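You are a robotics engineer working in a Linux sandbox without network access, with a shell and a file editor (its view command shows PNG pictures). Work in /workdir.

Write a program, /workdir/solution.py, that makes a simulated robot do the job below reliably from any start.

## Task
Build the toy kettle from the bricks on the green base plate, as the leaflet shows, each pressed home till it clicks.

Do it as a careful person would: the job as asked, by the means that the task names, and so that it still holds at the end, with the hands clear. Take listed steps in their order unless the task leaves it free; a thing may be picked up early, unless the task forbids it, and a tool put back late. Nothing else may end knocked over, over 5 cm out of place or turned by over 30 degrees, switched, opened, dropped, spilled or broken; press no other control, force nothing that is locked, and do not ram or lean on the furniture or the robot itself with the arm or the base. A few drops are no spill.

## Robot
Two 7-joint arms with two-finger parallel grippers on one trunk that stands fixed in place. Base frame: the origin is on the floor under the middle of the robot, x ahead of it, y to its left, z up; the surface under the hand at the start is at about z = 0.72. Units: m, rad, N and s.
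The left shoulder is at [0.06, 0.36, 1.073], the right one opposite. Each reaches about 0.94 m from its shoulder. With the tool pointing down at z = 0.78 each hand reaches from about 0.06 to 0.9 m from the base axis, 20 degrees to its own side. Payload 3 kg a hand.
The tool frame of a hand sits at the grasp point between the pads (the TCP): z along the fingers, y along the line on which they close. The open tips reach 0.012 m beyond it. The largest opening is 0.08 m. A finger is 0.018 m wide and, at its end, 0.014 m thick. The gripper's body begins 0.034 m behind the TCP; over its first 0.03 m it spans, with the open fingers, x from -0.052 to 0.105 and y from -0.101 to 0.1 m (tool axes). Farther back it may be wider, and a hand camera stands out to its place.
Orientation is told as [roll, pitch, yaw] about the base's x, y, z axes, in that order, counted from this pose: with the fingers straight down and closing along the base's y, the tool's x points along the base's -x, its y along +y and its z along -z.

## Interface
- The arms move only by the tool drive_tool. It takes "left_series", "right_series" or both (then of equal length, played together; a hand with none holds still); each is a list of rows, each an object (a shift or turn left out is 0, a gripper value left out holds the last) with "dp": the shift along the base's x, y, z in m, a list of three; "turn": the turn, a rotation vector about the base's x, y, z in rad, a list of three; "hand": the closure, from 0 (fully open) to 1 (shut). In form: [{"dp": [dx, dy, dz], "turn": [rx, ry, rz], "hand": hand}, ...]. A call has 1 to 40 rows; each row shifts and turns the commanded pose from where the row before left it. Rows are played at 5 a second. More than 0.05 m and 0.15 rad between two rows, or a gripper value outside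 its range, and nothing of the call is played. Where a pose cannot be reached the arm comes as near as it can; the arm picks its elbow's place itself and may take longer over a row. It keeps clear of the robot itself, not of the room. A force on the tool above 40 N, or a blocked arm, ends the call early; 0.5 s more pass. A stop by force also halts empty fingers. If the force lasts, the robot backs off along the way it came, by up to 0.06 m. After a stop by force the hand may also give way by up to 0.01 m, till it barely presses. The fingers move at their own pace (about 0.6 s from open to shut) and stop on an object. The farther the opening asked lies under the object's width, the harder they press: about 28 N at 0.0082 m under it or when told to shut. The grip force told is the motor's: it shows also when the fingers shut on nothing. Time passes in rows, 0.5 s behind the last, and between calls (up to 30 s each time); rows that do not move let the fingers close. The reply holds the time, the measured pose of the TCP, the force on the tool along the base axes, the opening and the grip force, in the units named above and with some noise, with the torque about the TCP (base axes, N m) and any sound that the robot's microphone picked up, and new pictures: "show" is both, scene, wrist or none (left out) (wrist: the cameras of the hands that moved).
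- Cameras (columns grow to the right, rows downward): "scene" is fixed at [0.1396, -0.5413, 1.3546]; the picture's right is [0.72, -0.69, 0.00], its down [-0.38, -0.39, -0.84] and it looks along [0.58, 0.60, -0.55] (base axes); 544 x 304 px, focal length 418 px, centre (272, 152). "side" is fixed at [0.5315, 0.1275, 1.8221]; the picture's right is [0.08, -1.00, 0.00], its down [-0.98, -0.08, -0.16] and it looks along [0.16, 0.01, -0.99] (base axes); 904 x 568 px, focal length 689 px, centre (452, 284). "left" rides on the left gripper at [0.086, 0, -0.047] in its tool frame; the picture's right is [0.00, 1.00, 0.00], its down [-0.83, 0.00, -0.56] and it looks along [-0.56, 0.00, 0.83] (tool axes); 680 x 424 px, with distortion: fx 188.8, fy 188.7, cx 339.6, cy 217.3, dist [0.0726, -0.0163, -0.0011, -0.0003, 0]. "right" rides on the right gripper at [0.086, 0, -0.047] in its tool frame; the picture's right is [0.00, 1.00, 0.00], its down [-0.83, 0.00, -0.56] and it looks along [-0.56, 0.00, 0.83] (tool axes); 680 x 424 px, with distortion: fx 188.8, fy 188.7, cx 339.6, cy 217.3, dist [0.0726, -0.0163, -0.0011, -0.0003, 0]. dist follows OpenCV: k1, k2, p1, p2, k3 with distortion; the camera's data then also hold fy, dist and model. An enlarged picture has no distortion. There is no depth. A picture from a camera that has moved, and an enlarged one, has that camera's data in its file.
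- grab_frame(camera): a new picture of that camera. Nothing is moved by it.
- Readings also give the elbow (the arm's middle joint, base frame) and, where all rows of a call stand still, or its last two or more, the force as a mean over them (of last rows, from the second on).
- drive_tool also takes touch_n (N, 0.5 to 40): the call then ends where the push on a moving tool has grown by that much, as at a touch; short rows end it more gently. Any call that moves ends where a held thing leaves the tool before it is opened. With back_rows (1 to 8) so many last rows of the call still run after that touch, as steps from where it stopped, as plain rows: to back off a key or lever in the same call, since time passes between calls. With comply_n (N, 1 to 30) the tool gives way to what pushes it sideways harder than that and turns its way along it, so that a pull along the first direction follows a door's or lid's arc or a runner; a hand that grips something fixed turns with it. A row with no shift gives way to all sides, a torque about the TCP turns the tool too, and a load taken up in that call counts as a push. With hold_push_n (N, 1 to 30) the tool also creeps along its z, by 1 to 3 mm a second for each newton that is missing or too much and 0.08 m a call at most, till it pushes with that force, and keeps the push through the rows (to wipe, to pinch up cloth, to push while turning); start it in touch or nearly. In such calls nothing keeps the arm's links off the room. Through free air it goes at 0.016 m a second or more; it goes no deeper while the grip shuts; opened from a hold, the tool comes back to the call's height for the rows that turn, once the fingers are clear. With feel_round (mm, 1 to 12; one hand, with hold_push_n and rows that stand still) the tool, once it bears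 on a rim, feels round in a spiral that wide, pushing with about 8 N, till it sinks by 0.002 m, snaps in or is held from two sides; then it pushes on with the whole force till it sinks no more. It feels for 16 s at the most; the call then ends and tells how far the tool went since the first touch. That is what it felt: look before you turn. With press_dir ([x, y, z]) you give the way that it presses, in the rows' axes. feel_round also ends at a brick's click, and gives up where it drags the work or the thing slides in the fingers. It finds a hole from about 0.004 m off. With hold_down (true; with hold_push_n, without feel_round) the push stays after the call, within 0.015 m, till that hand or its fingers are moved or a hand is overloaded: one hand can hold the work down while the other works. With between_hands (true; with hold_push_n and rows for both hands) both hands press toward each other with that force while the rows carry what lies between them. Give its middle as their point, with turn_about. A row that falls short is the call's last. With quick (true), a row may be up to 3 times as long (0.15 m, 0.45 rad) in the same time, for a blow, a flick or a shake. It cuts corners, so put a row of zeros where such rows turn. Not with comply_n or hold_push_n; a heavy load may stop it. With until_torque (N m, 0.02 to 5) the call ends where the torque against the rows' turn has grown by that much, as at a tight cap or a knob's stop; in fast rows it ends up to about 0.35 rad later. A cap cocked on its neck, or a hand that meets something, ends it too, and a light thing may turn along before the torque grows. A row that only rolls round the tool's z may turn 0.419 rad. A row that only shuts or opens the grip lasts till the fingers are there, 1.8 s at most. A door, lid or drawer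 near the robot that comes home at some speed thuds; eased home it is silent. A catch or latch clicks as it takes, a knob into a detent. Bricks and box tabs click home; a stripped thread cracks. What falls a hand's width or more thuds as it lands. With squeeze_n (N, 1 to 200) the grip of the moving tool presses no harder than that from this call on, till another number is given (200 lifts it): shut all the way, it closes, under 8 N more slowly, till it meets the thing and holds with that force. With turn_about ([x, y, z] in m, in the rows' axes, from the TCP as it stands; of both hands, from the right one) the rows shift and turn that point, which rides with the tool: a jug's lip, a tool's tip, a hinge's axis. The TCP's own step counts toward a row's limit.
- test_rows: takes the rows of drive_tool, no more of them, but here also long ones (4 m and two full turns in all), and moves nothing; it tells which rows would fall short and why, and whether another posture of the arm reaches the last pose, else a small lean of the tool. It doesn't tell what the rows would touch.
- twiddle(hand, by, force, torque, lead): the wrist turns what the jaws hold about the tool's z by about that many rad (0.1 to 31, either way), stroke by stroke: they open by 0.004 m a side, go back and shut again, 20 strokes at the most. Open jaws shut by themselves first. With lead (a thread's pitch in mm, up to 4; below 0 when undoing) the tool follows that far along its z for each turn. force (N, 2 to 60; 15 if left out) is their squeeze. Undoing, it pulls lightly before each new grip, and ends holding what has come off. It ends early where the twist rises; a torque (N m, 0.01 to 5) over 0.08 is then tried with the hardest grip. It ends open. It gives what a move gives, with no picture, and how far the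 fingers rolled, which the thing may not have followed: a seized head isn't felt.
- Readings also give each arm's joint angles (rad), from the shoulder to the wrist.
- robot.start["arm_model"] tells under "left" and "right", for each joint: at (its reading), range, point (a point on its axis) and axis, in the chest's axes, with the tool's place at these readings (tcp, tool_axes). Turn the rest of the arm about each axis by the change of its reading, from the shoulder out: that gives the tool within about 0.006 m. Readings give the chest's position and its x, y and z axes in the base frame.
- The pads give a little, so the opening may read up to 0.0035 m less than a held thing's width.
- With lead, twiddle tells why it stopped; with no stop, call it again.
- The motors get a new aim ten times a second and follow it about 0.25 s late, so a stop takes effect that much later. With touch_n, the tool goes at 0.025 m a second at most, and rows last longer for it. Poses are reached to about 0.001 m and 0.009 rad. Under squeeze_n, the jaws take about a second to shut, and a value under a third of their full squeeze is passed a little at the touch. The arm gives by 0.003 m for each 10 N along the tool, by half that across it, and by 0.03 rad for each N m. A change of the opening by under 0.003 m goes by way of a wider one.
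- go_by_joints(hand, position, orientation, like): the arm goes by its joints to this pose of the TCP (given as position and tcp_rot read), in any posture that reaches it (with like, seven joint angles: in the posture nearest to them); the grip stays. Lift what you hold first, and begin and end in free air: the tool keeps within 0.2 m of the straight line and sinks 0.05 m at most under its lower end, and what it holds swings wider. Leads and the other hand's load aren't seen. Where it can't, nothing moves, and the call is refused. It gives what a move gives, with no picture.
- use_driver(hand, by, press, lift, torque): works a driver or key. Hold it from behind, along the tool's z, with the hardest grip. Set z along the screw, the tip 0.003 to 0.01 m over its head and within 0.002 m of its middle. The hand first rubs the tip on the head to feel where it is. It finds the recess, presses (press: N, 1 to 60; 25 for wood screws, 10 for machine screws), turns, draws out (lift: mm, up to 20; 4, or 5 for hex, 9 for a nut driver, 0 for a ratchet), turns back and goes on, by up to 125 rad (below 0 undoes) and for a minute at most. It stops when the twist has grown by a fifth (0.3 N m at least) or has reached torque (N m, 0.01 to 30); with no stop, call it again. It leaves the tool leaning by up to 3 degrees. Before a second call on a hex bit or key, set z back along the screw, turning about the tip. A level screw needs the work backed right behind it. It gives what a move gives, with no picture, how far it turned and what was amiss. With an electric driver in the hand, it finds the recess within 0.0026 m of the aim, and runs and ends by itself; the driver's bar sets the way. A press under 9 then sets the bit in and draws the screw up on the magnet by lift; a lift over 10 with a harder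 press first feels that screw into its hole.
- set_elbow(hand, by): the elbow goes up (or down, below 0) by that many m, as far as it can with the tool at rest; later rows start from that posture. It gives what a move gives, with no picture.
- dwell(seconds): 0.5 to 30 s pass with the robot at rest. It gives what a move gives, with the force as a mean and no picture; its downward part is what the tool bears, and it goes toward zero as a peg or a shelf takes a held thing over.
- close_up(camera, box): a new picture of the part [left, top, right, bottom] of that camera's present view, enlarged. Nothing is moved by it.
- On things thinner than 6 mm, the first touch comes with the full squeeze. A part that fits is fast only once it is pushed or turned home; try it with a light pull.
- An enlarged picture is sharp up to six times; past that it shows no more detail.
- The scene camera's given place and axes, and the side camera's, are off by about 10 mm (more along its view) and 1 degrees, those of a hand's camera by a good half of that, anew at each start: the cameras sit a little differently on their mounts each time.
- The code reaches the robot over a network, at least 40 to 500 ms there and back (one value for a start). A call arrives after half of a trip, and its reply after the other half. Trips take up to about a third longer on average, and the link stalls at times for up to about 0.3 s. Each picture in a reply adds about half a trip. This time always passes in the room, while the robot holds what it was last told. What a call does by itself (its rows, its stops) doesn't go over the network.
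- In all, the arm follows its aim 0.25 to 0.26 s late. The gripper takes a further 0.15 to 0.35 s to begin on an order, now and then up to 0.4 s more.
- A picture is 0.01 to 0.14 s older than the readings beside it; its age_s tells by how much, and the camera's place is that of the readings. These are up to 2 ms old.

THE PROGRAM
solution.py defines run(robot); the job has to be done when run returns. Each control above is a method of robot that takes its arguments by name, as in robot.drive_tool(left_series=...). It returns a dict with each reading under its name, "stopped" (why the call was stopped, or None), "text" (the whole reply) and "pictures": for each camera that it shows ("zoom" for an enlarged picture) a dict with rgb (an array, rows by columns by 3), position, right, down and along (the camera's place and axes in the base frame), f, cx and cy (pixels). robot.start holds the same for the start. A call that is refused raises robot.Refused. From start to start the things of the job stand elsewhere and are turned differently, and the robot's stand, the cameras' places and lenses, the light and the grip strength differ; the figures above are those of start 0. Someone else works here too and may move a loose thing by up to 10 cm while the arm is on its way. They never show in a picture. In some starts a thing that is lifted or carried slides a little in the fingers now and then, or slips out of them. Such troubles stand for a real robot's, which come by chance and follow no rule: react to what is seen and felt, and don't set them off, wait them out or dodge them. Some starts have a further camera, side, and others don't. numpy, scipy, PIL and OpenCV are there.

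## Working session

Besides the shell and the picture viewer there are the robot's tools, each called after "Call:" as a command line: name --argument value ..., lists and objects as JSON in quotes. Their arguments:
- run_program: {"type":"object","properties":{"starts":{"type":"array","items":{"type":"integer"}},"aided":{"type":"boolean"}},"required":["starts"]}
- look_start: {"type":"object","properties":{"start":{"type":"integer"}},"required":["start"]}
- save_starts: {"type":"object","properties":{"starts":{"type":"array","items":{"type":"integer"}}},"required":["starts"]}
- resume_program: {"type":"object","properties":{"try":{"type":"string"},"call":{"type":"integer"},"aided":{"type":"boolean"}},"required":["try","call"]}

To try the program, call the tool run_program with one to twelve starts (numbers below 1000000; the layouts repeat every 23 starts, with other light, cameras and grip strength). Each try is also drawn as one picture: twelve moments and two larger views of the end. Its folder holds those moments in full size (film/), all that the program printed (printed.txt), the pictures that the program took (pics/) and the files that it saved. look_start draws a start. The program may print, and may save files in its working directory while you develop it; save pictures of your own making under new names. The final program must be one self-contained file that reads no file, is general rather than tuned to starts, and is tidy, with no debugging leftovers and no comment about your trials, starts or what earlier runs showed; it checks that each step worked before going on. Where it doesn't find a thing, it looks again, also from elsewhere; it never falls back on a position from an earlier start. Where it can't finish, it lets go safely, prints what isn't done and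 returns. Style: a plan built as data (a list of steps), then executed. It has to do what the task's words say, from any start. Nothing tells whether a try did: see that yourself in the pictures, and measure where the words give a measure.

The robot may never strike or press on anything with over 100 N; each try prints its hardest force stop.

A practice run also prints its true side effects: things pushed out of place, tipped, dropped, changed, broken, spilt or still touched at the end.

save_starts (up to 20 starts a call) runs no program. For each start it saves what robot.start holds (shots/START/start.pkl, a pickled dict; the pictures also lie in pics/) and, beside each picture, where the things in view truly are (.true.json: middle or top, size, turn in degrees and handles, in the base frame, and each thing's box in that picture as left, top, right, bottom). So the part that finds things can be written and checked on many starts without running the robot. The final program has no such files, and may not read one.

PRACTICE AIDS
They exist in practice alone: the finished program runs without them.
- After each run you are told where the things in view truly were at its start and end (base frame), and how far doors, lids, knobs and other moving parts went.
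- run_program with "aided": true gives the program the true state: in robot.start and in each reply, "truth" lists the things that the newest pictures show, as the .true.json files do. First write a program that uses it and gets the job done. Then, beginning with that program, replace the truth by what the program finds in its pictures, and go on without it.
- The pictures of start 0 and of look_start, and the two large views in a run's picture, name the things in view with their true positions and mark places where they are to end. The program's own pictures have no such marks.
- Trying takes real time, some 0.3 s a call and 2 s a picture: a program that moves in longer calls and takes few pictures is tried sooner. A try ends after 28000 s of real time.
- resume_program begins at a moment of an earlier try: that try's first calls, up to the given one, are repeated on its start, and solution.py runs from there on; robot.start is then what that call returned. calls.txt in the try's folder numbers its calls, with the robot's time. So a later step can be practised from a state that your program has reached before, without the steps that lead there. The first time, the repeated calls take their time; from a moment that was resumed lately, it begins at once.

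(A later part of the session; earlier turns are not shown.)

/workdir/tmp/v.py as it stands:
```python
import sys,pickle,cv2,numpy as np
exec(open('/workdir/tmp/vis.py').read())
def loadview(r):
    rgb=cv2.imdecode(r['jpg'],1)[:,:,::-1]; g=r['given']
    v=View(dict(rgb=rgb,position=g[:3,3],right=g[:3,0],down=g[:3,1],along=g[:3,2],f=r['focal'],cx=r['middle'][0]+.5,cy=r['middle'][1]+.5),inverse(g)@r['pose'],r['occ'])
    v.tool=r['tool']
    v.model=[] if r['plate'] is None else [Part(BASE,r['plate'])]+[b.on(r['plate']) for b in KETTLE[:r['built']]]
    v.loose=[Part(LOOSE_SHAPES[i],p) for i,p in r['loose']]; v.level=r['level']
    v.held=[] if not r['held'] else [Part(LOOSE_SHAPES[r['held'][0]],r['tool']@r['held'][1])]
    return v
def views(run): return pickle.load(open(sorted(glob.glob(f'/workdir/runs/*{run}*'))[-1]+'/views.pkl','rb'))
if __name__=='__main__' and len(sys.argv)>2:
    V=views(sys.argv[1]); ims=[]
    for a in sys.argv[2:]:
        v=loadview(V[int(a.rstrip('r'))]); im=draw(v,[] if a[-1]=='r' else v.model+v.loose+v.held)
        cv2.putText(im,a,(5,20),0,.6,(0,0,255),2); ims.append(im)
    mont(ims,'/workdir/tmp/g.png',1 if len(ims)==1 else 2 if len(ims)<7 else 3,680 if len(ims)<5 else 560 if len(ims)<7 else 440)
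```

```bash
cd /workdir && grep -h "passed its limit" runs/*02[6-9]_*/log.txt runs/*03[01]_*/log.txt | cut -c1-200 | head -60; d=$(ls -d runs/*031_start108*); sed -n 238,246p $d/calls.txt | cut -c1-300; cat dev_tail.py
```

```text
 290.4 #150   . l 16  [733.4 141.4 762.4] err [ 5.51 -2.1  18.85] [-0.3  -1.07 -0.06] F [0.3, -0.9, 1.7] o14.0 el0.22/-0.02  heard: click stops so far: 1, the hardest at 40 N stopped in row 16 (left h
 335.6 #176   . l 16  [736.4 140.4 781.2] err [ 6.18 -2.13 18.45] [-0.5  -1.04  0.04] F [-0.1, 0.5, 2.6] o0.0 el0.22/-0.01  heard: click stops so far: 2, the hardest at 40 N stopped in row 16 (left ha
 218.9 #123   . l 4  [729.9 100.7 762.1] err [ 7.4  -2.33 20.33] [-0.59 -1.25 -0.06] F [1.3, -0.9, 0.2] o1.1 el0.21/-0.02  heard: click stops so far: 1, the hardest at 40 N stopped in row 4 (left hand
 263.1 #150   . l 4  [728.3 101.1 781.4] err [ 6.23 -2.64 20.93] [-0.27 -1.59 -0.02] F [0.0, 0.8, 2.9] o0.0 el0.21/0.01  heard: click stops so far: 2, the hardest at 40 N stopped in row 4 (left hand):
 253.8 #155   . l 4  [720.  117.4 762.3] err [ 6.15 -3.49 20.1 ] [-0.45 -1.23 -0.15] F [1.0, -0.7, 0.7] o5.8 el0.22/0.05  heard: click stops so far: 1, the hardest at 40 N stopped in row 4 (left hand)
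 295.7 #182   . l 4  [719.6 118.5 781.3] err [ 6.58 -2.15 19.4 ] [-0.24 -1.37 -0.28] F [0.3, -0.8, 0.0] o14.1 el0.22/0.07  heard: click stops so far: 2, the hardest at 40 N stopped in row 4 (left hand
 194.6 #115   . l 4  [757.4 128.7 762.1] err [ 8.39 -1.68 21.05] [-0.46 -1.65  0.01] F [0.7, 0.1, 2.2] o0.4 el0.23/0.03  heard: click stops so far: 1, the hardest at 40 N stopped in row 3 (left hand):
 251.5 #147   . l 16  [755.2 127.6 781.2] err [ 5.89 -1.49 17.78] [-0.41 -1.19  0.01] F [-0.3, 0.5, 4.2] o0.3 el0.24/0.08  heard: click stops so far: 2, the hardest at 40 N stopped in row 16 (left han
 365.5 #205   . l 3  [746.3 131.4 781.3] err [ 7.76 -1.82 20.73] [-0.42 -1.42  0.  ] F [0.0, 0.1, 1.0] o14.0 el0.23/0.04  heard: click stops so far: 1, the hardest at 40 N stopped in row 3 (left hand)
 231.2 #129   . l 4  [721.6 123.1 762.3] err [ 6.92 -1.71 18.31] [-0.39 -1.34  0.13] F [0.4, 0.2, 1.4] o9.6 el0.21/0.02  heard: click stops so far: 1, the hardest at 40 N stopped in row 4 (left hand):
 344.3 #199   . l 3  [753.1 133.2 762.3] err [ 8.12 -1.61 20.52] [-0.41 -1.25  0.3 ] F [0.8, 0.5, 0.5] o0.0 el0.23/0.01  heard: click stops so far: 1, the hardest at 40 N stopped in row 3 (left hand):
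 307.1 #175   . l 3  [740.1  87.  762.1] err [ 7.08 -3.45 21.58] [-0.61 -1.22 -0.2 ] F [0.4, -0.7, 0.7] o8.2 el0.21/-0.03  heard: click stops so far: 1, the hardest at 40 N stopped in row 3 (left hand
 526.5 #247   . l 5  [719.9  99.8 762.1] err [ 6.39 -1.51 18.64] [-0.52 -1.38 -0.16] F [1.0, 0.6, 0.1] o13.2 el0.20/-0.05  heard: click stops so far: 1, the hardest at 40 N stopped in row 5 (left hand
4439.2 #2502   . l 2  [640.8 239.5 735.5] err [0.53 0.11 0.43] [ 0.09  0.05 -0.04] F [-1.0, -0.8, -0.2] o22.4 el0.15/-0.11  stops so far: 3, the hardest at 40 N stopped in row 1 (left hand): the force
5651.5 #3173   . l 13 {'touch_n': 3.0} [640.2 238.9 732.3] err [ 0.2  -0.74  0.77] [-0.29 -0.    0.1 ] F [0.6, -0.4, 0.0] o22.7 el0.24/-0.05  stops so far: 4, the hardest at 40 N stopped in row 13 (le
5975.5 #3359   . l 4  [752.5 118.  781.5] err [ 6.48 -1.54 17.92] [-0.4  -0.96  0.2 ] F [0.7, -0.7, 1.4] o1.4 el0.21/-0.12  heard: click stops so far: 5, the hardest at 40 N stopped in row 4 (left han
 383.1 #226   . l 5  [755.8 133.5 762.4] err [ 6.45 -2.64 20.15] [-0.3  -1.13  0.06] F [0.2, -0.7, 0.3] o0.1 el0.23/-0.00  heard: click stops so far: 1, the hardest at 40 N stopped in row 5 (left hand
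 301.5 #175   . l 5  [735.4 140.  762.2] err [ 6.56 -2.99 19.3 ] [-0.38 -1.05 -0.02] F [0.3, 0.4, 0.5] o0.1 el0.22/0.01  heard: click stops so far: 1, the hardest at 40 N stopped in row 5 (left hand):
 345.5 #203   . l 3  [735.3 141.1 781.2] err [ 6.2  -2.32 19.29] [-0.3  -1.2   0.01] F [-0.8, 1.0, 3.7] o0.1 el0.22/0.02  heard: click stops so far: 2, the hardest at 40 N stopped in row 3 (left hand)
 257.6 #155   . l 4  [717.   94.4 762.3] err [ 6.18 -2.09 20.3 ] [-0.39 -1.18 -0.06] F [-0.3, 0.3, -0.3] o0.0 el0.21/0.05  heard: click stops so far: 1, the hardest at 40 N stopped in row 4 (left hand
 316.2 #175   . l 3  [722.3 117.8 781.4] err [ 5.53 -2.86 20.72] [-0.39 -1.33 -0.18] F [0.1, 0.6, 1.1] o0.0 el0.21/0.03  heard: click stops so far: 1, the hardest at 40 N stopped in row 3 (left hand):
 207.5 #126   . l 4  [757.7 127.4 762.3] err [ 6.21 -2.6  18.72] [-0.4  -1.13 -0.11] F [-0.7, -0.1, 0.9] o4.0 el0.24/0.04  heard: click stops so far: 1, the hardest at 40 N stopped in row 4 (left hand
 262.2 #142   . l 4  [754.1 115.8 762.2] err [ 7.11 -2.36 20.06] [-0.44 -1.24 -0.01] F [-1.3, 0.4, 5.3] o0.3 el0.21/-0.07  heard: click stops so far: 1, the hardest at 40 N stopped in row 3 (left hand
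 309.4 #171   . l 4  [754.4 116.9 781.4] err [ 7.06 -0.82 22.66] [-0.32 -1.23  0.  ] F [0.7, 0.4, 1.0] o0.0 el0.22/-0.02  heard: click stops so far: 2, the hardest at 40 N stopped in row 4 (left hand)
 301.4 #167   . l 4  [738.2 124.  762.2] err [ 6.34 -1.6  17.92] [-0.46 -1.13 -0.18] F [-0.3, 0.3, 3.8] o0.2 el0.22/0.03  heard: click stops so far: 1, the hardest at 40 N stopped in row 4 (left hand)
 344.5 #197   . l 5  [742.2  68.8 762.1] err [ 8.74 -2.81 19.57] [-0.54 -1.32  0.1 ] F [1.0, -0.7, 1.1] o14.2 el0.21/-0.01  heard: click stops so far: 1, the hardest at 40 N stopped in row 5 (left han
 390.0 #227   . l 3  [739.5  70.3 781.4] err [ 7.34 -2.66 21.94] [-0.4  -1.23 -0.15] F [0.1, -0.1, 0.7] o3.6 el0.21/0.03  heard: click stops so far: 2, the hardest at 40 N stopped in row 3 (left hand)
 266.1 #144   . l 4  [751.8 132.4 762.1] err [ 7.16 -3.06 21.46] [-0.41 -1.25  0.05] F [-0.4, 1.0, 4.3] o0.0 el0.21/-0.10  heard: click stops so far: 1, the hardest at 40 N stopped in row 4 (left hand
 308.3 #172   . l 5  [750.5 132.8 781.4] err [ 5.93 -2.13 18.92] [-0.4  -1.36  0.19] F [-1.4, -0.6, 3.2] o0.0 el0.22/-0.06  heard: click stops so far: 2, the hardest at 40 N stopped in row 5 (left han
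 398.6 #237   . l 3  [746.9 110.4 781.4] err [ 7.09 -2.29 20.49] [-0.45 -1.24 -0.01] F [-0.6, 0.6, 0.8] o0.2 el0.23/0.09  heard: click stops so far: 1, the hardest at 40 N stopped in row 3 (left hand)
 318.2 #181   . l 3  [742.9 108.8 781.2] err [ 6.21 -2.93 20.32] [-0.45 -1.23 -0.19] F [-0.5, 0.0, 4.2] o0.3 el0.22/-0.02  heard: click stops so far: 1, the hardest at 40 N stopped in row 3 (left hand
 261.8 #151   . l 3  [755.9  92.2 762.1] err [ 6.45 -2.96 21.55] [-0.47 -1.23  0.17] F [0.3, -0.5, 1.9] o0.0 el0.24/0.13  heard: click stops so far: 1, the hardest at 40 N stopped in row 3 (left hand)
 339.3 #198   . l 3  [755.4  92.7 781.2] err [ 8.03 -2.09 21.35] [-0.54 -1.32  0.05] F [-0.9, -0.2, 4.1] o0.0 el0.23/0.05  heard: click stops so far: 2, the hardest at 40 N stopped in row 3 (left hand
 397.2 #216   . l 3  [753.5 121.6 762.2] err [ 6.97 -1.77 20.53] [-0.44 -1.36 -0.1 ] F [0.0, 0.1, 1.5] o0.0 el0.25/0.14  heard: click stops so far: 1, the hardest at 40 N stopped in row 3 (left hand):
 473.1 #260   . l 4  [752.9 121.6 781.3] err [ 6.9  -2.69 21.  ] [-0.55 -1.34  0.06] F [0.7, 0.1, 2.9] o0.0 el0.22/-0.03  heard: click stops so far: 2, the hardest at 40 N stopped in row 4 (left hand)
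 311.3 #188   . l 3  [733.8 142.  781.3] err [ 5.93 -2.27 20.16] [-0.4  -1.25 -0.03] F [-0.7, 0.6, 1.5] o0.0 el0.23/0.06  heard: click stops so far: 1, the hardest at 40 N stopped in row 2 (left hand)
 295.2 #145   . l 4  [719.8  83.7 761.9] err [ 5.66 -2.63 18.23] [-0.51 -1.21  0.17] F [-0.2, 0.4, 1.1] o14.0 el0.20/-0.04  heard: click stops so far: 1, the hardest at 40 N stopped in row 4 (left han
 398.5 #198   . l 3  [760.8 147.7 781.3] err [ 7.26 -2.35 20.68] [-0.31 -1.36 -0.14] F [-1.1, 0.2, 5.1] o0.0 el0.24/0.05  heard: click stops so far: 1, the hardest at 40 N stopped in row 3 (left hand)
 303.9 #178   . l 3  [764.8 113.9 762. ] err [ 7.27 -2.07 20.91] [-0.4  -1.13 -0.04] F [-1.0, 0.3, 2.0] o13.6 el0.24/0.07  heard: click stops so far: 1, the hardest at 40 N stopped in row 3 (left hand
 353.4 #209   . l 3  [763.4 114.1 781.1] err [ 7.36 -2.2  21.04] [-0.36 -1.38  0.06] F [-0.3, 0.4, 1.0] o0.1 el0.25/0.14  heard: click stops so far: 2, the hardest at 40 N stopped in row 3 (left hand)
 261.6 #143   . l 3  [757.7 128.  762.3] err [ 7.5  -2.89 21.32] [-0.43 -1.42  0.02] F [0.6, -0.3, 3.2] o14.0 el0.25/0.12  heard: click stops so far: 1, the hardest at 40 N stopped in row 3 (left hand
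 447.6 #202   . l 12  [756.8  83.8 781.6] err [ 9.18 -2.59 25.44] [-1.45 -1.37  0.08] F [0.9, 0.9, 3.9] o13.6 el0.23/0.15  stops so far: 1, the hardest at 41 N stopped in row 7 (left hand): the force 
 340.5 #198   . l 5  [771.9  93.4 781.3] err [ 7.4  -2.61 19.57] [-0.5  -1.4   0.07] F [-4.3, 2.2, 12.9] o14.0 el0.22/-0.01  heard: click stops so far: 1, the hardest at 40 N stopped in row 5 (left ha
 416.4 #242   . l 2  [809.4 416.6 738.1] err [ 0.8  -1.55  2.65] [ 0.04 -0.2  -0.14] F [-0.3, -0.3, 2.7] o31.0 el0.36/-0.06  stops so far: 2, the hardest at 40 N stopped in row 1 (left hand): the forc
 325.4 #196   . l 3  [738.4 125.6 781.3] err [ 6.83 -1.37 20.68] [-0.27 -1.19 -0.  ] F [-0.7, 0.7, 2.9] o0.2 el0.23/0.10  heard: click stops so far: 1, the hardest at 40 N stopped in row 3 (left hand)
 240.2 #134   . l 3  [745.1 110.6 762.3] err [ 5.66 -2.61 21.37] [-0.55 -1.28  0.21] F [0.2, -1.0, 0.6] o0.4 el0.20/-0.11  heard: click stops so far: 1, the hardest at 40 N stopped in row 2 (left hand
 261.3 #124   . l 3  [730.4 100.8 762.5] err [ 6.52 -2.77 20.62] [-0.48 -1.23 -0.14] F [-1.2, -0.6, 0.4] o13.9 el0.21/-0.03  heard: click stops so far: 1, the hardest at 40 N stopped in row 3 (left ha
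 317.8 #154   . l 3  [730.2 101.5 781.4] err [ 6.13 -2.06 20.08] [-0.36 -1.2   0.12] F [-1.4, -0.1, 3.6] o0.0 el0.21/0.01  heard: click stops so far: 2, the hardest at 40 N stopped in row 3 (left hand
238 410.9 s drive_tool
239 411.0 s close_up
240 412.9 s drive_tool
241 414.9 s drive_tool
242 416.4 s drive_tool
243 421.1 s drive_tool
244 421.3 s close_up
245 422.2 s close_up
246 424.0 s drive_tool


# ======== development only
import pickle as _pickle, time as _time, builtins as _b, traceback as _tb, os as _os
_T0=_time.time(); _WATCH=2400
_log=open('log.txt','w'); _depth=[0]; _link=[None]; _n=[0]
np.set_printoptions(suppress=True,linewidth=200,precision=2)
def _L(*a):
    t=_link[0].reading['t'] if _link[0] else 0
    _log.write(f'{t:6.1f} #{_n[0]} '+' '*_depth[0]+' '.join(str(x) for x in a)+'\n'); _log.flush()
def print(*a):
    _L('PRINT',*a)
    import sys
    if sys.exc_info()[0] not in (None,Setback): _L('Error',_tb.format_exc()); _b.print('Error',_tb.format_exc()[-500:])
    if a[0][0].isupper() and not ((_DROP or _TUMBLE) and (a[0].startswith('Drop') or 'dropped' in a[0])): _b.print(' '.join(map(str,a)).replace('Setback while trying to','!').replace(' brick','').replace('two-by-','x')[:110])
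def _d(x):
    if isinstance(x,Part): return f'<{x.shape.name[:14]} {x.pose[:3,3]*1e3} {np.degrees(heading(x.pose)):.1f} q{x.quality:.2f}>'
    if isinstance(x,Brick): return f'<{x.shape.name[:14]} c{x.column}>'
    if isinstance(x,Hand): return x.side
    if isinstance(x,Grip): return f'<grip c{x.cost:.1f} {x.before[:3,3]*1e3} sw{np.degrees(swing_and_yaw(x.before)[0]).round()} y{np.degrees(swing_and_yaw(x.before)[1]):.0f} o{x.opening*1e3:.0f}>'
    if isinstance(x,np.ndarray) and x.shape==(4,4): return f'{x[:3,3]*1e3} {np.degrees(heading(x)):.1f}'
    if isinstance(x,np.ndarray) and x.size>6: return '..'
    if isinstance(x,(list,tuple)): return '['+' '.join(_d(y) for y in x)+']'
    if isinstance(x,(View,Job)): return ''
    if isinstance(x,float): return f'{x:.4f}'
    return str(x)
def _wrap(cls,name,after=None):
    f=getattr(cls,name)
    def g(self,*a,**k):
        _L(name,*[_d(x) for x in a]); _depth[0]+=1
        try:
            r=f(self,*a,**k)
            if r is not None or after: _L('->',_d(r) if r is not None else '',after(self,*a) if after else '')
            return r
        finally: _depth[0]-=1
    setattr(cls,name,g)
    for i,p in enumerate(PLAN):
        if p[1] is f: PLAN[i]=(p[0],g,p[2])
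def _rel(job,brick,*a):
    h=job.left
    if not h.held: return ''
    e=inverse(brick.on(job.table.plate).pose)@h.pose@h.held.pose
    return f'rel {e[:3,3]*1e3} rot {np.degrees(rotvec(e[:3,:3]))} held {h.held.pose[:3,3]*1e3} {np.degrees(rotvec(h.held.pose[:3,:3]@rot([0,np.pi,0]))) if abs(h.held.pose[0,0]+1)<.5 else ""}'
_job=[None]; _brick=[None]
for _m in 'stands_proud calibrate_cameras locate_leaflet sight_plate refind_model lay slide_plate press_home recover inspect take build seat'.split():
    if hasattr(Job,_m): _wrap(Job,_m)
_wrap(Job,'aim_at',lambda j,*a:_rel(j,_brick[0])); _wrap(Job,'search_fallen');  _wrap(Job,'model_hangs',_rel); _wrap(Job,'measure_model',lambda s,*a:_d(s.table.plate))
_seat=Job.seat
def _seat2(self,brick,*a):
    if _DROP and brick not in _dropped:
        _dropped.append(brick)
        if not _rng: _rng.append(np.random.default_rng(int(abs(self.table.level)*1e9)%100000))
        g=_rng[0]
        if g.random()<_DROP:
            t=self.table; h=self.left; top=max(p.hull[:,2].max() for p in t.model)-brick.on(t.plate).pose[2,3]
            goal=shifted(brick.on(t.plate).pose,UP*(top+0.024))@inverse(h.held.pose)
            way=unit((goal[:3,3]-h.aim[:3,3])*[1,1,0]); d=g.choice([0,0.008,0.018,0.03,0.05,0.07])
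            self.travel(h,shifted(goal,-way*(d+0.03))); n=KETTLE.index(brick); print(f'Drop {n} {d}'); h.held=None
            h.play([shifted(goal,-way*(d+0.03-0.01*i)) for i in (1,2,3,3,3)],0.2); h.set_fingers(0.001)
            raise Setback('dropped')
    _brick[0]=brick
    try: return _seat(self,brick,*a)
    finally: _brick[0]=None
Job.seat=_seat2
_init=Job.__init__
def _init2(self,robot): _init(self,robot); _job[0]=self; _link[0]=self.left.link
Job.__init__=_init2
_drive=Link.drive
def _drive2(self,**k):
    r=_drive(self,**k)
    h=_job[0].left if 'left_series' in k else _job[0].right; rows=k[h.side+'_series']
    ex=[l.replace('the force on the tool changed by as much as was asked','TOUCH').replace('; the commanded pose is now the measured one','')[:150] for l in r['text'].split('\n') if not l.startswith(('t:','left_','right_','chest')) and 'joints allow' not in l and not (l.startswith('stops so far') and len(l)<18) and l.strip()]
    e=h.pose@inverse(h.aim)
    _L('.',h.side[0],len(rows),{a:b for a,b in k.items() if 'series' not in a} or '',h.pose[:3,3]*1e3,'err',(h.pose[:3,3]-h.aim[:3,3])*1e3,np.degrees(rotvec(e[:3,:3])),'F',r[h.side+'_force'],f'o{h.opening*1e3:.1f}',f"el{r[h.side+'_elbow'][1]:.2f}/{h.elbow_error:.2f}",
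       _rel(_job[0],_brick[0]).split(' held')[0] if _brick[0] else '',*ex)
    return r
Link.drive=_drive2
_look=Hand.look; _views=[]
def _look2(self,*a,**k):
    _nf[0]=0; v=_look(self,*a,**k); _L('look',self.side,f'v{len(_views)}',f'f{v.focal:.0f}')
    _views.append(dict(truth=_truth[0],side=self.side,given=v.given,pose=v.pose,focal=v.focal,middle=v.middle,tool=v.tool,occ=v.occluders,opening=self.opening,
        jpg=cv2.imencode('.jpg',v.raw[:,:,::-1],[cv2.IMWRITE_JPEG_QUALITY,97,cv2.IMWRITE_JPEG_SAMPLING_FACTOR,cv2.IMWRITE_JPEG_SAMPLING_FACTOR_444])[1],plate=_job[0].table.plate,built=len(_job[0].table.built),level=_job[0].table.level,
        held=None if not self.held else (LOOSE_SHAPES.index(self.held.shape),self.held.pose),loose=[(LOOSE_SHAPES.index(p.shape),p.pose) for p in _job[0].table.loose]))
    return v
Hand.look=_look2
_vinit=View.__init__
def _vinit2(self,p,*a,**k): _vinit(self,p,*a,**k); self.raw=p['rgb']
View.__init__=_vinit2
_fit=fit; _nf=[0]
def fit(view,parts,*a,**k):
    r=_fit(view,parts,*a,**k)
    if _brick[0] and r.quality>0.5 and r.shape is not BASE and _nf[0]<4: _nf[0]+=1; _L('fit',r.shape.name[:10],f'q{r.quality:.2f}',(r.pose[:3,3]-parts[0].pose[:3,3])*1e3)
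    return r
_wrap(Hand,'tuck_elbow',lambda h:f'{h.elbow_error:.2f}')
class _Proxy:
    def __init__(s,r): s._r=r; s.start=r.start; s.Refused=r.Refused
    def __getattr__(s,name):
        def f(**k):
            if _time.time()-_T0>_WATCH: raise RuntimeError('WATCHDOG')
            r=getattr(s._r,name)(**k); _n[0]+=1; return r
        return f
def _enc(x):
    if isinstance(x,Part): return ('Part',_enc(x.shape),x.pose,x.quality,x.evidence,x.stray)
    if isinstance(x,Shape): return ('Shape',((BASE,)+LOOSE_SHAPES).index(x))
    if isinstance(x,Brick): return ('Brick',KETTLE.index(x))
    if isinstance(x,list): return [_enc(y) for y in x]
    if isinstance(x,dict): return {_enc(k):v for k,v in x.items()}
    return x
def _dec(x):
    if isinstance(x,tuple) and x and isinstance(x[0],str):
        if x[0]=='Part': return Part(_dec(x[1]),*x[2:])
        if x[0]=='Shape': return ((BASE,)+LOOSE_SHAPES)[x[1]]
        if x[0]=='Brick': return KETTLE[x[1]]
    if isinstance(x,list): return [_dec(y) for y in x]
    if isinstance(x,dict): return {_dec(k):v for k,v in x.items()}
    return x
_states={}; _step=[0]
def _snap(job):
    keep=lambda o:{k:_enc(v) for k,v in vars(o).items() if not isinstance(v,(Link,Arm,Hand,Table,tuple)) and k not in('lens','fixed','tried','deadline')}
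    _states[_n[0]]=dict(step=_step[0],job=keep(job),table=keep(job.table),left=keep(job.left),right=keep(job.right),
        clicks=job.link.clicks,lens={h.side:{**h.lens,'rgb':h.lens['rgb'].shape} for h in job.hands})
    _L('SNAP',_n[0],'step',_step[0])
_take=Job.take
def _take2(self,*a,**k):
    _snap(self); return _take(self,*a,**k)
Job.take=_take2
def _stepper(i,f):
    def g(job,*a):
        _step[0]=i; _snap(job); return f(job,*a)
    return g
for _i,_p in enumerate(PLAN): PLAN[_i]=(_p[0],_stepper(_i,_p[1]),_p[2])
_press=Hand.press
def _press2(self,force,gap,floor,wiggle=0.0):
    if wiggle and _OFF and len(_job[0].table.built) not in _seen:
        _seen.append(len(_job[0].table.built))
        a=len(_job[0].table.built)*2.4; d=_OFF*np.array([np.cos(a),np.sin(a),0]); _L('OFFSET',d*1e3); self.follow([shifted(self.aim,d)])
    r=_press(self,force,gap,floor,wiggle); _L('PRINT','seat' if wiggle else 'home',self.link.clicks,round(r*1e3,2))
    if wiggle and _ENG:
        load=Part(self.held.shape,self.pose@self.held.pose); self.look(load.hull,0.022); _L('ENGAGED VIEW',len(_views)-1)
    return r
Hand.press=_press2
_seen=[]; _OFF=0; _ENG=False; _DROP=0; _dropped=[]; _rng=[]; _truth=[None]
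_listen=Link.listen
def _listen2(self,reply):
    _listen(self,reply)
    if reply.get('pictures') and reply.get('truth'): _truth[0]=reply['truth']
Link.listen=_listen2
_fm=fit_model
def fit_model(*a,**k):
    r=_fm(*a,**k); _L('PRINT model',round(r.quality,2)); return r
_fs=find_stray
def find_stray(views,shape,*a):
    t=_time.process_time(); r=_fs(views,shape,*a); tr=_truth[0] or []; tr=tr['things'] if isinstance(tr,dict) else tr
    odd=[(x['name'][:16],x['centre'],x['yaw'],x['tilt']) for x in tr if x['name'][:3]==shape.name[:3]]
    _L('STRAY',shape.name,f'v{len(_views)-len(views)}..{len(_views)-1}',f'{_time.process_time()-t:.0f}s',None if not r else f'{r.centre*1e3} face {r.face} tilt {np.degrees(np.arccos(r.pose[2,2])):.0f} q{r.quality:.2f} e{r.evidence:.0f}',odd)
    return r
_TUMBLE=0
def _tumble(job):
    t=job.table; g=np.random.default_rng(int(abs(t.level)*1e9)%100000); h=job.left
    for k in range(_TUMBLE):
        job.make_ready(); cand=[(p,gr) for p in t.loose for gr in carrying_grips(p.shape)[:4] if t.free(h.arm,p.pose@gr.before,gr.opening,t.obstacles(p))]
        shp=LOOSE_SHAPES[(int(abs(t.level)*1e9)+2*k)%7] if g.random()<0.75 else SLOPE
        cand=[c for c in cand if c[0].shape is shp] or cand; p,gr=cand[0]; job.take(h,p,gr)
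        pts=cKDTree(t.obstacles()[:,:2]); xy=max(product(np.arange(.68,.79,.02),np.arange(.15,.4,.02)),key=lambda s:pts.query(s)[0])
        for _ in range(200):
            T=tool_pose([*xy,t.level+0.11],g.uniform(0,7),g.uniform(0.9,1.3)*(not p.shape.long),g.uniform(.95,1.15)*p.shape.long*g.choice([-1,1]))
            if h.arm.reaches(T,0.02) and T[1,2]>0.3 and lowest(T,HAND_BOXES)>t.level+0.035: break
        job.travel(h,T); h.set_fingers(0.07); h.rise(0.08); print(f'Drop tumble {p.shape.name}'); t.doubted.append(Part(p.shape,frame([*xy,t.level]))) if p.shape is WHITE else 0
        for a in range(5):
            try:
                if a: job.recover()
                job.make_ready(); _b.print(f'ok {p.shape.name[:12]} t{job.link.reading["t"]:.0f}'); break
            except Setback as e: print(f'Setback {e}')
        else: _b.print('FAILED',p.shape.name); return
if _TUMBLE: del PLAN[4:]; PLAN.append(('tumble',_stepper(4,_tumble),()))
_RESUME=None
#RESUME
_run=run
def run(robot):
    t0=_time.time(); robot=_Proxy(robot)
    if _RESUME:
        import base64
        n,st=_pickle.loads(base64.b64decode(_RESUME)); _n[0]=n
        robot.start={**robot.start,'pictures':{k:{**v,'rgb':np.zeros(v['rgb'],np.uint8)} for k,v in st['lens'].items()}}
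        del PLAN[:st['step']]
        def _init3(self,robot):
            _init2(self,robot)
            for o,k in ((self,'job'),(self.table,'table'),(self.left,'left'),(self.right,'right')):
                for a,b in st[k].items(): setattr(o,a,_dec(b))
            _dropped.extend(KETTLE); self.link.clicks=st.get('clicks',len(self.table.built))
            if self.table.leaflet is not None: self.table.fixed=leaflet_points(self.table.leaflet)
        Job.__init__=_init3
    try: _run(robot)
    except Exception: _L(_tb.format_exc()); _b.print(_tb.format_exc()[-900:])
    finally:
        _L('END real',round(_time.time()-t0),'cpu',round(_time.process_time())); _pickle.dump(_views,open('views.pkl','wb')); _pickle.dump(_states,open('states.pkl','wb'))
```

```bash
cd /workdir && cat src/d_finding.py
```

```text
# ---------------------------------------------------------------------------- finding

LIKELY, FAIR, SURE = 0.35, 0.47, 0.55


def square(radius):
    return np.ones((int(radius) * 2 + 1,) * 2, np.uint8)


def patches(view, mask):
    """The connected patches of a mask that lie mostly within the picture."""
    mask = cv2.morphologyEx(mask.astype(np.uint8), cv2.MORPH_CLOSE, square(view.focal / 200))
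    for contour in cv2.findContours(mask, cv2.RETR_EXTERNAL, cv2.CHAIN_APPROX_NONE)[0]:
        if len(contour) > 30 and view.contains(contour[:, 0]).mean() > 0.8:
            yield cv2.drawContours(np.zeros_like(mask), [contour], -1, 1, -1).astype(bool)


def outline_guesses(view, shape, mask, level, screened=False):
    """The poses on the table in which the shape covers most of a patch, with that share."""
    height = level + shape.height / 2
    border = cv2.convexHull(cv2.findNonZero(mask.astype(np.uint8)))
    possible = cv2.fillConvexPoly(np.zeros(mask.shape, np.uint8), border, 1) | screened
    gain = np.where(possible, mask, -1.0).astype(np.float32)
    ground = view.on_level(border[:, 0], height)
    centre = (ground.min(axis=0) + ground.max(axis=0)) / 2
    half = np.ptp(ground, axis=0).max() / 2 + np.hypot(*shape.half) + 0.01
    if half > 0.3:
        return []
    cell = max(0.001, half / 90)
    steps = np.arange(-half, half, cell)
    grid = centre + np.stack([*np.meshgrid(steps, steps), np.zeros((len(steps),) * 2)], axis=2)
    pixels = view.project(grid)
    plan = view.sample(gain, pixels) * view.contains(pixels, 0)
    guesses = []
    for yaw in np.arange(0, 2 * np.pi / shape.symmetry - 1e-6, np.radians(4)):
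        pose = frame([*centre[:2], level], rot_z(yaw))
        hull = (view.on_level(view.project(apply(pose, shape.hull)), height) - grid[0, 0])[:, :2] / cell
        start = np.floor(hull.min(axis=0))
        size = np.minimum(np.ceil(hull.max(axis=0) - start + 1).astype(int), len(steps))
        template = cv2.fillConvexPoly(np.zeros(size[::-1], np.float32),
                                      cv2.convexHull(((hull - start) * 8).astype(np.int32)), 1.0, shift=3)
        cover = cv2.GaussianBlur(cv2.matchTemplate(plan, template, cv2.TM_CCORR), (0, 0), 1.5)
        _, best, _, place = cv2.minMaxLoc(cover)
        guesses.append((best / max(np.sum(plan > 0.5), 1), Part(shape, shifted(pose, [*(place - start) * cell, 0]))))
    return distinct(guesses, 6 if shape.sloped else 2)


def distinct(guesses, count):
    """The best of some (merit, part) pairs, no two of them turned nearly alike."""
    kept = []
    for merit, part in sorted(guesses, key=lambda guess: -guess[0]):
        n = part.shape.symmetry
        if all(abs(wrap(n * (heading(part.pose) - heading(other.pose)))) > 0.3 * n for _, other in kept):
            kept.append((merit, part))
    return kept[:count]


def fit_nearby(view, part, others):
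    """Fit a part; where that fits poorly, try it half a stud to either side as well."""
    first = fit(view, [part], others)
    if first.quality > 0.65 or not part.shape.long:
        return first
    fits = [fit(view, [replace(part, pose=part.pose @ frame([x, 0, 0]))], others) for x in (-0.007, 0.007)]
    return max([first, *fits], key=lambda part: part.quality)


def find_coloured(view, shapes, level, allowed, others):
    for mask in patches(view, (view.colours[shapes[0].colour] > 0.5) & allowed):
        whole = mask.sum()
        while mask.sum() > max(0.08 * whole, 60):
            guesses = [guess for shape in shapes for guess in outline_guesses(view, shape, mask, level)]
            best = max((cover for cover, _ in guesses), default=0.0)
            fits = [(cover, fit_nearby(view, part, others)) for cover, part in guesses if cover > max(0.7 * best, 0.1)]
            _, part = max(fits, key=lambda pair: pair[0] * pair[1].quality ** 2, default=(0, None))
            if part is None or part.quality < LIKELY:
                break
            yield part
            mask = mask & ~view.silhouette(part.hull, 2)


def find_white(view, shapes, level, allowed, others, face=UPRIGHT):
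    """White hardly differs from the table, so it is sought by its edges around small dark spots."""
    shape, = shapes
    lying, height = shape.lying(face)[0], level + shape.height
    grey = np.log(view.rgb.mean(axis=2) + 10)
    scale = view.scale(view.on_level(view.size / 2, height))
    plain = cv2.erode(((view.colours["white"] > 0.6) & allowed).astype(np.uint8), square(3))
    dark = np.minimum(cv2.morphologyEx(grey, cv2.MORPH_BLACKHAT, square(0.004 * scale)), 0.6)
    dark = cv2.morphologyEx(dark, cv2.MORPH_OPEN, square(0.0007 * scale))
    detail = cv2.GaussianBlur(dark * plain, (0, 0), 0.009 * scale)
    slopes = cv2.merge([cv2.Sobel(grey, cv2.CV_32F, *order) * plain / 8 for order in ((1, 0), (0, 1))])
    shifts = np.array(list(product(np.arange(-14, 15) * 0.001, repeat=2)))
    for _ in range(5):
        pixel = np.array(cv2.minMaxLoc(detail)[3])
        centre = view.on_level(pixel, height)
        cv2.circle(detail, pixel.tolist(), int(0.03 * view.scale(centre)), 0.0, -1)
        moves = shifts * view.scale(centre)
        guesses = []
        for yaw in np.radians(np.arange(0, 90, 7.5)):
            part = Part(shape, frame([*centre[:2], level], rot_z(yaw)) @ lying)
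            edges = visible_edges(view, [part], others)
            if len(edges.points) > (100 if face == UPRIGHT else 60):
                pixels, normals = edges.project(view, part.pose)
                rise = np.sum(view.sample(slopes, pixels[None] + moves[:, None]) * normals, axis=2)
                merit = np.clip(np.where(edges.types == HOLE, 2 * rise, np.abs(rise)), -0.04, 0.04).mean(axis=1)
                moved = view.on_level(pixel + moves[merit.argmax()], height)
                guesses.append((merit.max(), replace(part, pose=shifted(part.pose, moved - centre))))
        for _, part in distinct(guesses, 2 if face == UPRIGHT else 1):
            part = fit(view, [part], others, reach=0.002)
            holes = view.sample(dark, view.project(apply(part.pose, shape.tops))[None])[0]
            if view.share(part) > 0.6 and (np.sort(holes)[1] > 0.05 if face == UPRIGHT else part.quality > LIKELY):
                yield part


def open_ground(view, screens):
    return ~np.any([view.silhouette(points) for points in screens], axis=0)


def find_parts(view, level, others=(), screens=(), expected=(), least=SURE):
    """The loose parts that stand on the table in full view. Others and screens are known things."""
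    allowed = open_ground(view, [*screens, *(other.hull for other in others if other.shape is not BASE)])
    candidates = [fit(view, [part], others) for part in expected if view.shows(part, 0.8)]
    for colour in sorted({shape.colour for shape in LOOSE_SHAPES}):
        finder = find_white if colour == "white" else find_coloured
        candidates += finder(view, [shape for shape in LOOSE_SHAPES if shape.colour == colour], level, allowed, others)
    found = []
    for part in sorted(candidates, key=lambda part: (LIKELY - part.quality) * len(part.shape.points)):
        if (part.quality >= least and view.shows(part, 0.9) and view.share(part) > 0.35
                and not any(part.overlaps(other) for other in found)
                and not any(part.enters(other, 0.002) for other in others)):
            found.append(part if part.stray else replace(part, pose=levelled(part.pose, level)))
    return found


def find_plate(view, level, axes, bricks=(), least=SURE):
    """The base plate, turned roughly like these axes, as a camera of uncertain seat sees it, or None."""
    green, coloured = view.colours["green"] > 0.5, view.colours["white"] < 0.5
    masks = {np.sum(mask & green): mask & green for source in (green, coloured) for mask in patches(view, source)}
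    fits = []
    for area in sorted(area for area in masks if area > 200)[-4:]:
        guesses = [guess for lift in (-0.012, 0.0, 0.012)
                   for guess in outline_guesses(view, BASE, masks[area], level + lift, coloured & ~green)]
        for cover, part in sorted(guesses, key=lambda guess: -guess[0])[:3]:
            if cover > 0.6:
                rough = fit(view, model(part.turned_like(axes).pose, bricks), freedom=ANY_WAY, reach=0.005)
                fits.append(fit(view, model(rough.pose, bricks), freedom=ANY_WAY))
    return max((part for part in fits if part.quality >= least), key=lambda part: part.quality, default=None)


def fit_model(view, plate, bricks, others, freedom=ON_TABLE):
    """The model about where it was; if it fits poorly there, it is tried some way to all sides as well."""
    fits = (fit(view, model(plate @ frame([x, y, 0]), bricks), others, freedom, reach=0.004)
            for x, y in product((0, -0.006, 0.006), repeat=2))
    first = next(fits)
    return first if first.quality > 0.68 else max([first, *fits], key=lambda part: part.evidence)


def stud_off(view, seen, bricks, others):
    """Whether a fitted model would fit still better a whole stud to some side."""
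    fits = (fit(view, model(seen.pose @ frame([x, y, 0]), bricks), others)
            for x, y in ((PITCH, 0), (-PITCH, 0), (0, PITCH), (0, -PITCH)))
    return any(part.quality > seen.quality and part.evidence > seen.evidence for part in fits)


def unexplained(view, colour, known, screens):
    """The larger patches of a colour that no known thing accounts for."""
    scale = view.scale(view.on_level(view.size / 2, known[0].pose[2, 3]))
    mask = view.colours[colour] > 0.5
    for points in (*screens, *(part.hull for part in known if part.shape.colour == colour)):
        mask &= ~view.silhouette(points, int(0.001 * scale) + 1)
    speck = cv2.getStructuringElement(cv2.MORPH_ELLIPSE, square(0.0015 * scale).shape)
    mask = cv2.morphologyEx(mask.astype(np.uint8), cv2.MORPH_OPEN, speck)
    _, labels, stats, _ = cv2.connectedComponentsWithStats(mask)
    areas = np.r_[0, stats[1:, cv2.CC_STAT_AREA]]
    return (areas > 0.2 * areas.max())[labels]


def touching_planes(view, colour, mask, known):
    """Planes through the eye that touch a patch, each with the trust that the part really ends there."""
    border = cv2.convexHull(cv2.findNonZero(mask.astype(np.uint8)))[:, 0]
    margin = int(0.003 * view.scale(view.on_level(border.mean(axis=0), known[0].pose[2, 3]))) + 1
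    trust = np.zeros(mask.shape)
    trust[margin:-margin, margin:-margin] = 1.0
    for part in known[1:]:
        beside = view.silhouette(part.hull, margin)
        trust[beside] = np.minimum(trust[beside], 0.003 if part.shape.colour == colour else 0.1)
    for angle in np.arange(16) * np.pi / 8:
        way = np.array([np.cos(angle), np.sin(angle)])
        pixel = border[np.argmax(border @ way)]
        normal = unit(np.cross(*view.rays([pixel + [-way[1], way[0]], pixel])))
        yield normal, normal @ view.eye, trust[pixel[1], pixel[0]]


def positions_between(shape, planes, level, turns):
    """For each turn: the misfit and the position with which a shape best fills the room between planes and table."""
    normals, offsets, trust = map(np.array, zip(*planes, (-UP, -level, 3.0)))
    touching = np.r_[np.ones(len(planes)), 0.0]
    turned = (normals @ turns).astype(np.float32)
    room = offsets - reduce(np.maximum, (turned @ point for point in shape.extremes.astype(np.float32)))
    weights = np.tile(np.minimum(trust, touching) + 0.01, (len(turns), 1))
    squares = (normals[:, :, None] * normals[:, None]).reshape(-1, 9)
    for _ in range(8):
        stiffness, pull = (weights @ squares).reshape(-1, 3, 3), (weights * room) @ normals
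        positions = np.linalg.solve(stiffness, pull[..., None])[..., 0]
        beyond = positions @ normals.T - room
        weights = np.where(beyond > 0, trust, touching) / np.hypot(1, beyond / 0.002) + 1e-4
    return np.sum(weights * beyond ** 2, axis=1), positions


def coloured_strays(views, shape, level, known, screens):
    """Poses, turned in any way, that agree with the outlines of a part in several views."""
    masks = [(view, unexplained(view, shape.colour, known, screens)) for view in views]
    planes = [plane for view, mask in masks if mask.any() for plane in touching_planes(view, shape.colour, mask, known)]
    if len(planes) < 32:
        return []
    upright = [rot_z(yaw) for yaw in np.radians(np.arange(0, 360, 3))]
    turns = Rotation.random(20000, random_state=0).as_matrix()
    nudges = rot(np.random.default_rng(0).normal(0, 0.05, (20000, 3)))
    best = np.argsort(positions_between(shape, planes, level, turns)[0])[:1000]
    turns = np.concatenate([nudges @ np.repeat(turns[best], 20, axis=0), upright])
    misfits, positions = positions_between(shape, planes, level, turns)
    guesses = []
    for i in np.argsort(misfits * (1.5 - 0.5 * turns[:, 2, 2] ** 3))[:3000]:
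        guess = Part(shape, frame(positions[i], turns[i]))
        if not any(guess.enters(part, 0.003) for part in known) and all(
                angle_between(guess.turned_like(other.pose[:3, :3]).pose, other.pose) > 0.2 for other in guesses):
            guesses.append(guess)
            if len(guesses) == 30:
                break
    return guesses


def white_strays(views, shape, level, known, screens):
    """Poses on any face near the table, and with the studs up at any height to which the known things reach."""
    heights = np.arange(level, max(part.hull[:, 2].max() for part in known) + 0.01, 0.0106)
    lies = [*product(heights, [UPRIGHT]), *product(heights[:2], range(1, len(shape.lies)))]
    for view, (height, face) in product(views, lies):
        for part in find_white(view, [shape], height, open_ground(view, screens), known, face):
            yield fit(view, [part], known, ANY_WAY)


def find_stray(views, shape, level, known, screens):
    """A part that several views show lying in any way, also on other things, or None."""
    guesses = (white_strays if shape.colour == "white" else coloured_strays)(views, shape, level, known, screens)
    for reach, kept in ((0.005, 6), (0.003, 1)):
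        fits = [fit(views[0], [guess], known, ANY_WAY, reach=reach, more_views=views[1:]) for guess in guesses]
        fits = [part for part in fits if not any(part.enters(other, reach - 0.001) for other in known)]
        guesses = sorted(fits, key=lambda part: -part.evidence)[:kept]
    return replace(guesses[0], stray=True) if guesses and guesses[0].quality >= FAIR else None


def calibrate(sightings):
    """From (camera name, view, plate) triples: each camera's true seat, the plate's pose, the misfit."""
    names = sorted({name for name, _, _ in sightings})
    guess = sightings[0][2].pose
    matches = []
    for name, view, plate in sightings:
        plate = plate.turned_like(guess[:3, :3])
        edges = visible_edges(view, [plate])
        pixels, normals, offsets, weights = match_edges(view, edges, plate.pose, 2.0)
        matches.append((name, view, edges.points, pixels + normals * offsets[:, None], normals, weights))

    def unpack(x):
        seats = {name: frame(seat[:3], rot(seat[3:])) for name, seat in zip(names, x[4:].reshape(-1, 6))}
        return seats, frame(guess[:3, 3] + x[:3], rot_z(heading(guess) + x[3]))

    def misfits(x):
        seats, pose = unpack(x)
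        for name, view, points, pixels, normals, weights in matches:
            local = apply(inverse(view.given @ seats[name]) @ pose, points)
            seen = view.focal * local[:, :2] / local[:, 2:] + view.middle
            yield weights * np.sum((seen - pixels) * normals, axis=1)

    solved = least_squares(lambda x: np.concatenate([*misfits(x), 30 * x[4:]]), np.zeros(4 + 6 * len(names)),
                           loss="soft_l1", f_scale=0.7, x_scale=0.01)
    return *unpack(solved.x), max(np.mean(np.abs(misfit)) for misfit in misfits(solved.x))


LEAFLET_WIDTH, LEAFLET_LENGTH, LEAFLET_DEPTH = 0.42, 0.305, 0.195
LEAFLET_RISE = np.array([0.0, np.sin(np.radians(30)), np.cos(np.radians(30))])
PRINT_MIDDLE, PRINT_WIDTH = 0.011, 0.282


def find_leaflet(views, level, plate):
    """The pose of the leaflet's lower edge: the plane on which two views of its prints agree."""
    inks = [cv2.merge([view.colours[ink] * ~view.silhouette(plate.hull, 3) for ink in ("green", "red", "blue")])
            for view in views]

    def agreement(place, cell):
        pose = frame([place[0], plate.pose[1, 3], level], rot_z(3 * place[1] - np.pi / 2))
        across, up = np.meshgrid(np.arange(-0.34, 0.34, cell), np.arange(0.015, 0.2, cell))
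        points = apply(pose, across[..., None] * [1, 0, 0] + up[..., None] * LEAFLET_RISE)
        first, second = (view.sample(ink, view.project(points)) for view, ink in zip(views, inks))
        return first * second, across, up, pose

    best = plate.pose[0, 3] + 0.25, 0.0
    for stride, count, cell, used in ((0.014, 14, 0.008, 1), (0.004, 6, 0.003, 3), (0.001, 3, 0.002, 3)):
        steps = np.arange(-count, count + 1) * stride
        best = max(product(best[0] + steps, best[1] + steps),
                   key=lambda place: agreement(place, cell)[0][..., :used].sum())
    both, across, up, pose = agreement(best, 0.002)
    lowest = across[(both[..., 0] > 0.3) & (up < 0.1)]
    if len(lowest) < 100:
        return None
    left, right = np.percentile(lowest, [2, 98])
    return pose @ frame([(left + right) / 2 - PRINT_MIDDLE, 0, 0]) if abs(right - left - PRINT_WIDTH) < 0.03 else None


def find_table_edge(view, level):
    """How far ahead the table begins: the sharpest line that runs right across the picture."""
    ahead, across = np.arange(0.45, 0.65, 0.001), view.eye[1] + np.arange(-0.2, 0.2, 0.002)
    grid = np.stack([*np.meshgrid(ahead, across), np.full((len(across), len(ahead)), level)], axis=2)
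    change = np.linalg.norm(np.diff(view.sample(view.rgb, view.project(grid)), axis=1), axis=2)
    sharpness = np.percentile(change, 30, axis=0)
    return ahead[np.flatnonzero(sharpness > 0.6 * sharpness.max())[-1]]
```

```bash
cd /workdir && d=$(ls -d runs/*031_start108*); grep -n "STRAY\|PRINT Set\| take \| lay \|-> \[<yel" $d/log.txt | sed -n 20,80p | cut -c1-260; cat tmp/t20.py
```

```text
451: 377.0 #218  take left <red sloped bri [806.69 209.38 720.05] 67.4 q0.88> <grip c0.0 [ 0.   0.  15.4] sw[ 0. -0.  0.] y180 o42>
498: 407.4 #237  take left <red sloped bri [808.94 417.93 720.05] -111.5 q0.87> <grip c0.0 [ 0.   0.  15.4] sw[ 0. -0.  0.] y0 o42>
542: 453.6 #262 PRINT Setback while trying to set the red sloped brick at column 6: the model is not where it was
568: 462.8 #269  take left <yellow two-by- [639.6  -35.06 720.05] 5.2 q0.86> <grip c0.0 [ 0.   0.  13.7] sw[ 0. -0.  0.] y-90 o42>
572: 465.6 #271    -> [<yellow two-by- [639.86 -34.98 720.05] 5.1 q0.89>] 
609: 491.8 #286  take left <red sloped bri [795.75 335.43 720.05] -121.7 q0.80> <grip c0.0 [ 0.   0.  15.4] sw[ 0. -0.  0.] y180 o42>
657: 533.8 #306  take left <blue one-by-tw [663.04 470.42 720.05] 0.3 q0.73> <grip c0.0 [ 0.   0.  20.4] sw[ 0. -0.  0.] y0 o42>
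700: 567.4 #325  take left <blue one-by-tw [744.28 291.34 720.05] 12.0 q0.74> <grip c0.0 [ 0.   0.  20.4] sw[ 0. -0.  0.] y0 o42>
743: 604.7 #344  take left <yellow two-by- [633.14 181.76 720.05] 67.1 q0.84> <grip c0.0 [ 0.   7.  13.7] sw[ 0. -0.  0.] y-90 o42>
747: 609.0 #346    -> [<yellow two-by- [633.27 181.67 720.05] 67.0 q0.90>] 
753: 621.3 #350 PRINT Setback while trying to set the yellow two-by-two plate at column 9: the part slipped out of the fingers
769: 629.6 #356   -> [<yellow two-by- [650.44  62.89 720.05] 75.2 q0.56>] 
773: 629.6 #356  take left <yellow two-by- [650.44  62.89 720.05] 75.2 q0.56> <grip c0.0 [ 0.   7.  13.7] sw[ 0. -0.  0.] y-90 o42>
781: 636.4 #360 PRINT Setback while trying to set the yellow two-by-two plate at column 9: the yellow two-by-two plate is not where it was
876: 708.9 #409   STRAY yellow two-by-two plate v141..144 4s [650.36  66.34 729.45] face 0 tilt 1 q0.52 e30 []
879: 708.9 #409  take left <yellow two-by- [650.32  66.45 724.16] 74.9 q0.52> <grip c0.0 [ 0.   7.  13.7] sw[ 0. -0.  0.] y-90 o42>
890: 729.6 #416 PRINT Setback while trying to set the yellow two-by-two plate at column 9: the yellow two-by-two plate is not as it should be in the fingers
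901: 738.6 #420  lay left [663.   390.   720.05] 0.0
996: 814.2 #471   STRAY yellow two-by-two plate v175..178 4s [663.8  392.48 725.21] face 5 tilt 180 q0.92 e336 []
999: 814.2 #471  take left <yellow two-by- [663.79 392.47 730.51] -0.5 q0.92> <grip c2.6 [-9.8  0.  -5.7] sw[ -0. -20.   0.] y0 o42>
1003: 825.9 #473    -> [<yellow two-by- [663.68 392.58 730.46] -0.3 q0.86>] 
1007: 832.0 #476  lay left [660.97 250.1  754.94] -112.5
1009: 835.7 #477 PRINT Setback while trying to set the yellow two-by-two plate at column 9: the part slipped out of the fingers
1027: 850.0 #485   -> [<yellow two-by- [603.49 242.22 720.05] 7.7 q0.87>] 
1031: 850.0 #485  take left <yellow two-by- [603.49 242.22 720.05] 7.7 q0.87> <grip c0.0 [ 0.   7.  13.7] sw[ 0. -0.  0.] y-90 o42>
1035: 855.2 #487    -> [<yellow two-by- [603.92 241.79 720.05] 7.5 q0.92>] 
1072: 882.2 #502  take left <blue arch bric [711.3  -60.28 720.05] 67.4 q0.88> <grip c0.0 [ 0.   0.  15.4] sw[ 0. -0.  0.] y0 o42>
exec(open('/workdir/tmp/v.py').read().split("if __name__")[0])
import sys
run=sys.argv[1]; shape=eval(sys.argv[2]); idx=list(map(int,sys.argv[3:]))
V=views(run); vs=[loadview(V[i]) for i in idx]
st=pickle.load(open(sorted(glob.glob(f'/workdir/runs/*{run}*'))[-1]+'/states.pkl','rb')); leaf=list(st.values())[-1]['table']['leaflet']
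known=vs[-1].model+[p for p in vs[-1].loose if not (shape is WHITE and p.shape is WHITE)]; c=known[0].centre
around=c+np.array(list(product((-.1,.1),(-.12,.12),(0,.08))))
t=time.time(); p=find_stray(vs,shape,vs[0].level,known,[leaflet_points(leaf,0.03)]); print(time.time()-t)
if p: print(p.pose[:3,3]*1e3,np.degrees(rotvec(p.pose[:3,:3])),p.quality,p.evidence)
ims=[]
for v in vs:
    im=draw(v,[p] if p else [],known); m=unexplained(v,shape.colour,known,[leaflet_points(leaf,0.03)])
    cv2.drawContours(im,cv2.findContours(m.astype(np.uint8),cv2.RETR_LIST,1)[0],-1,(255,0,255),1); ims.append(im)
mont(ims,'/workdir/tmp/g.png',2,600)
```

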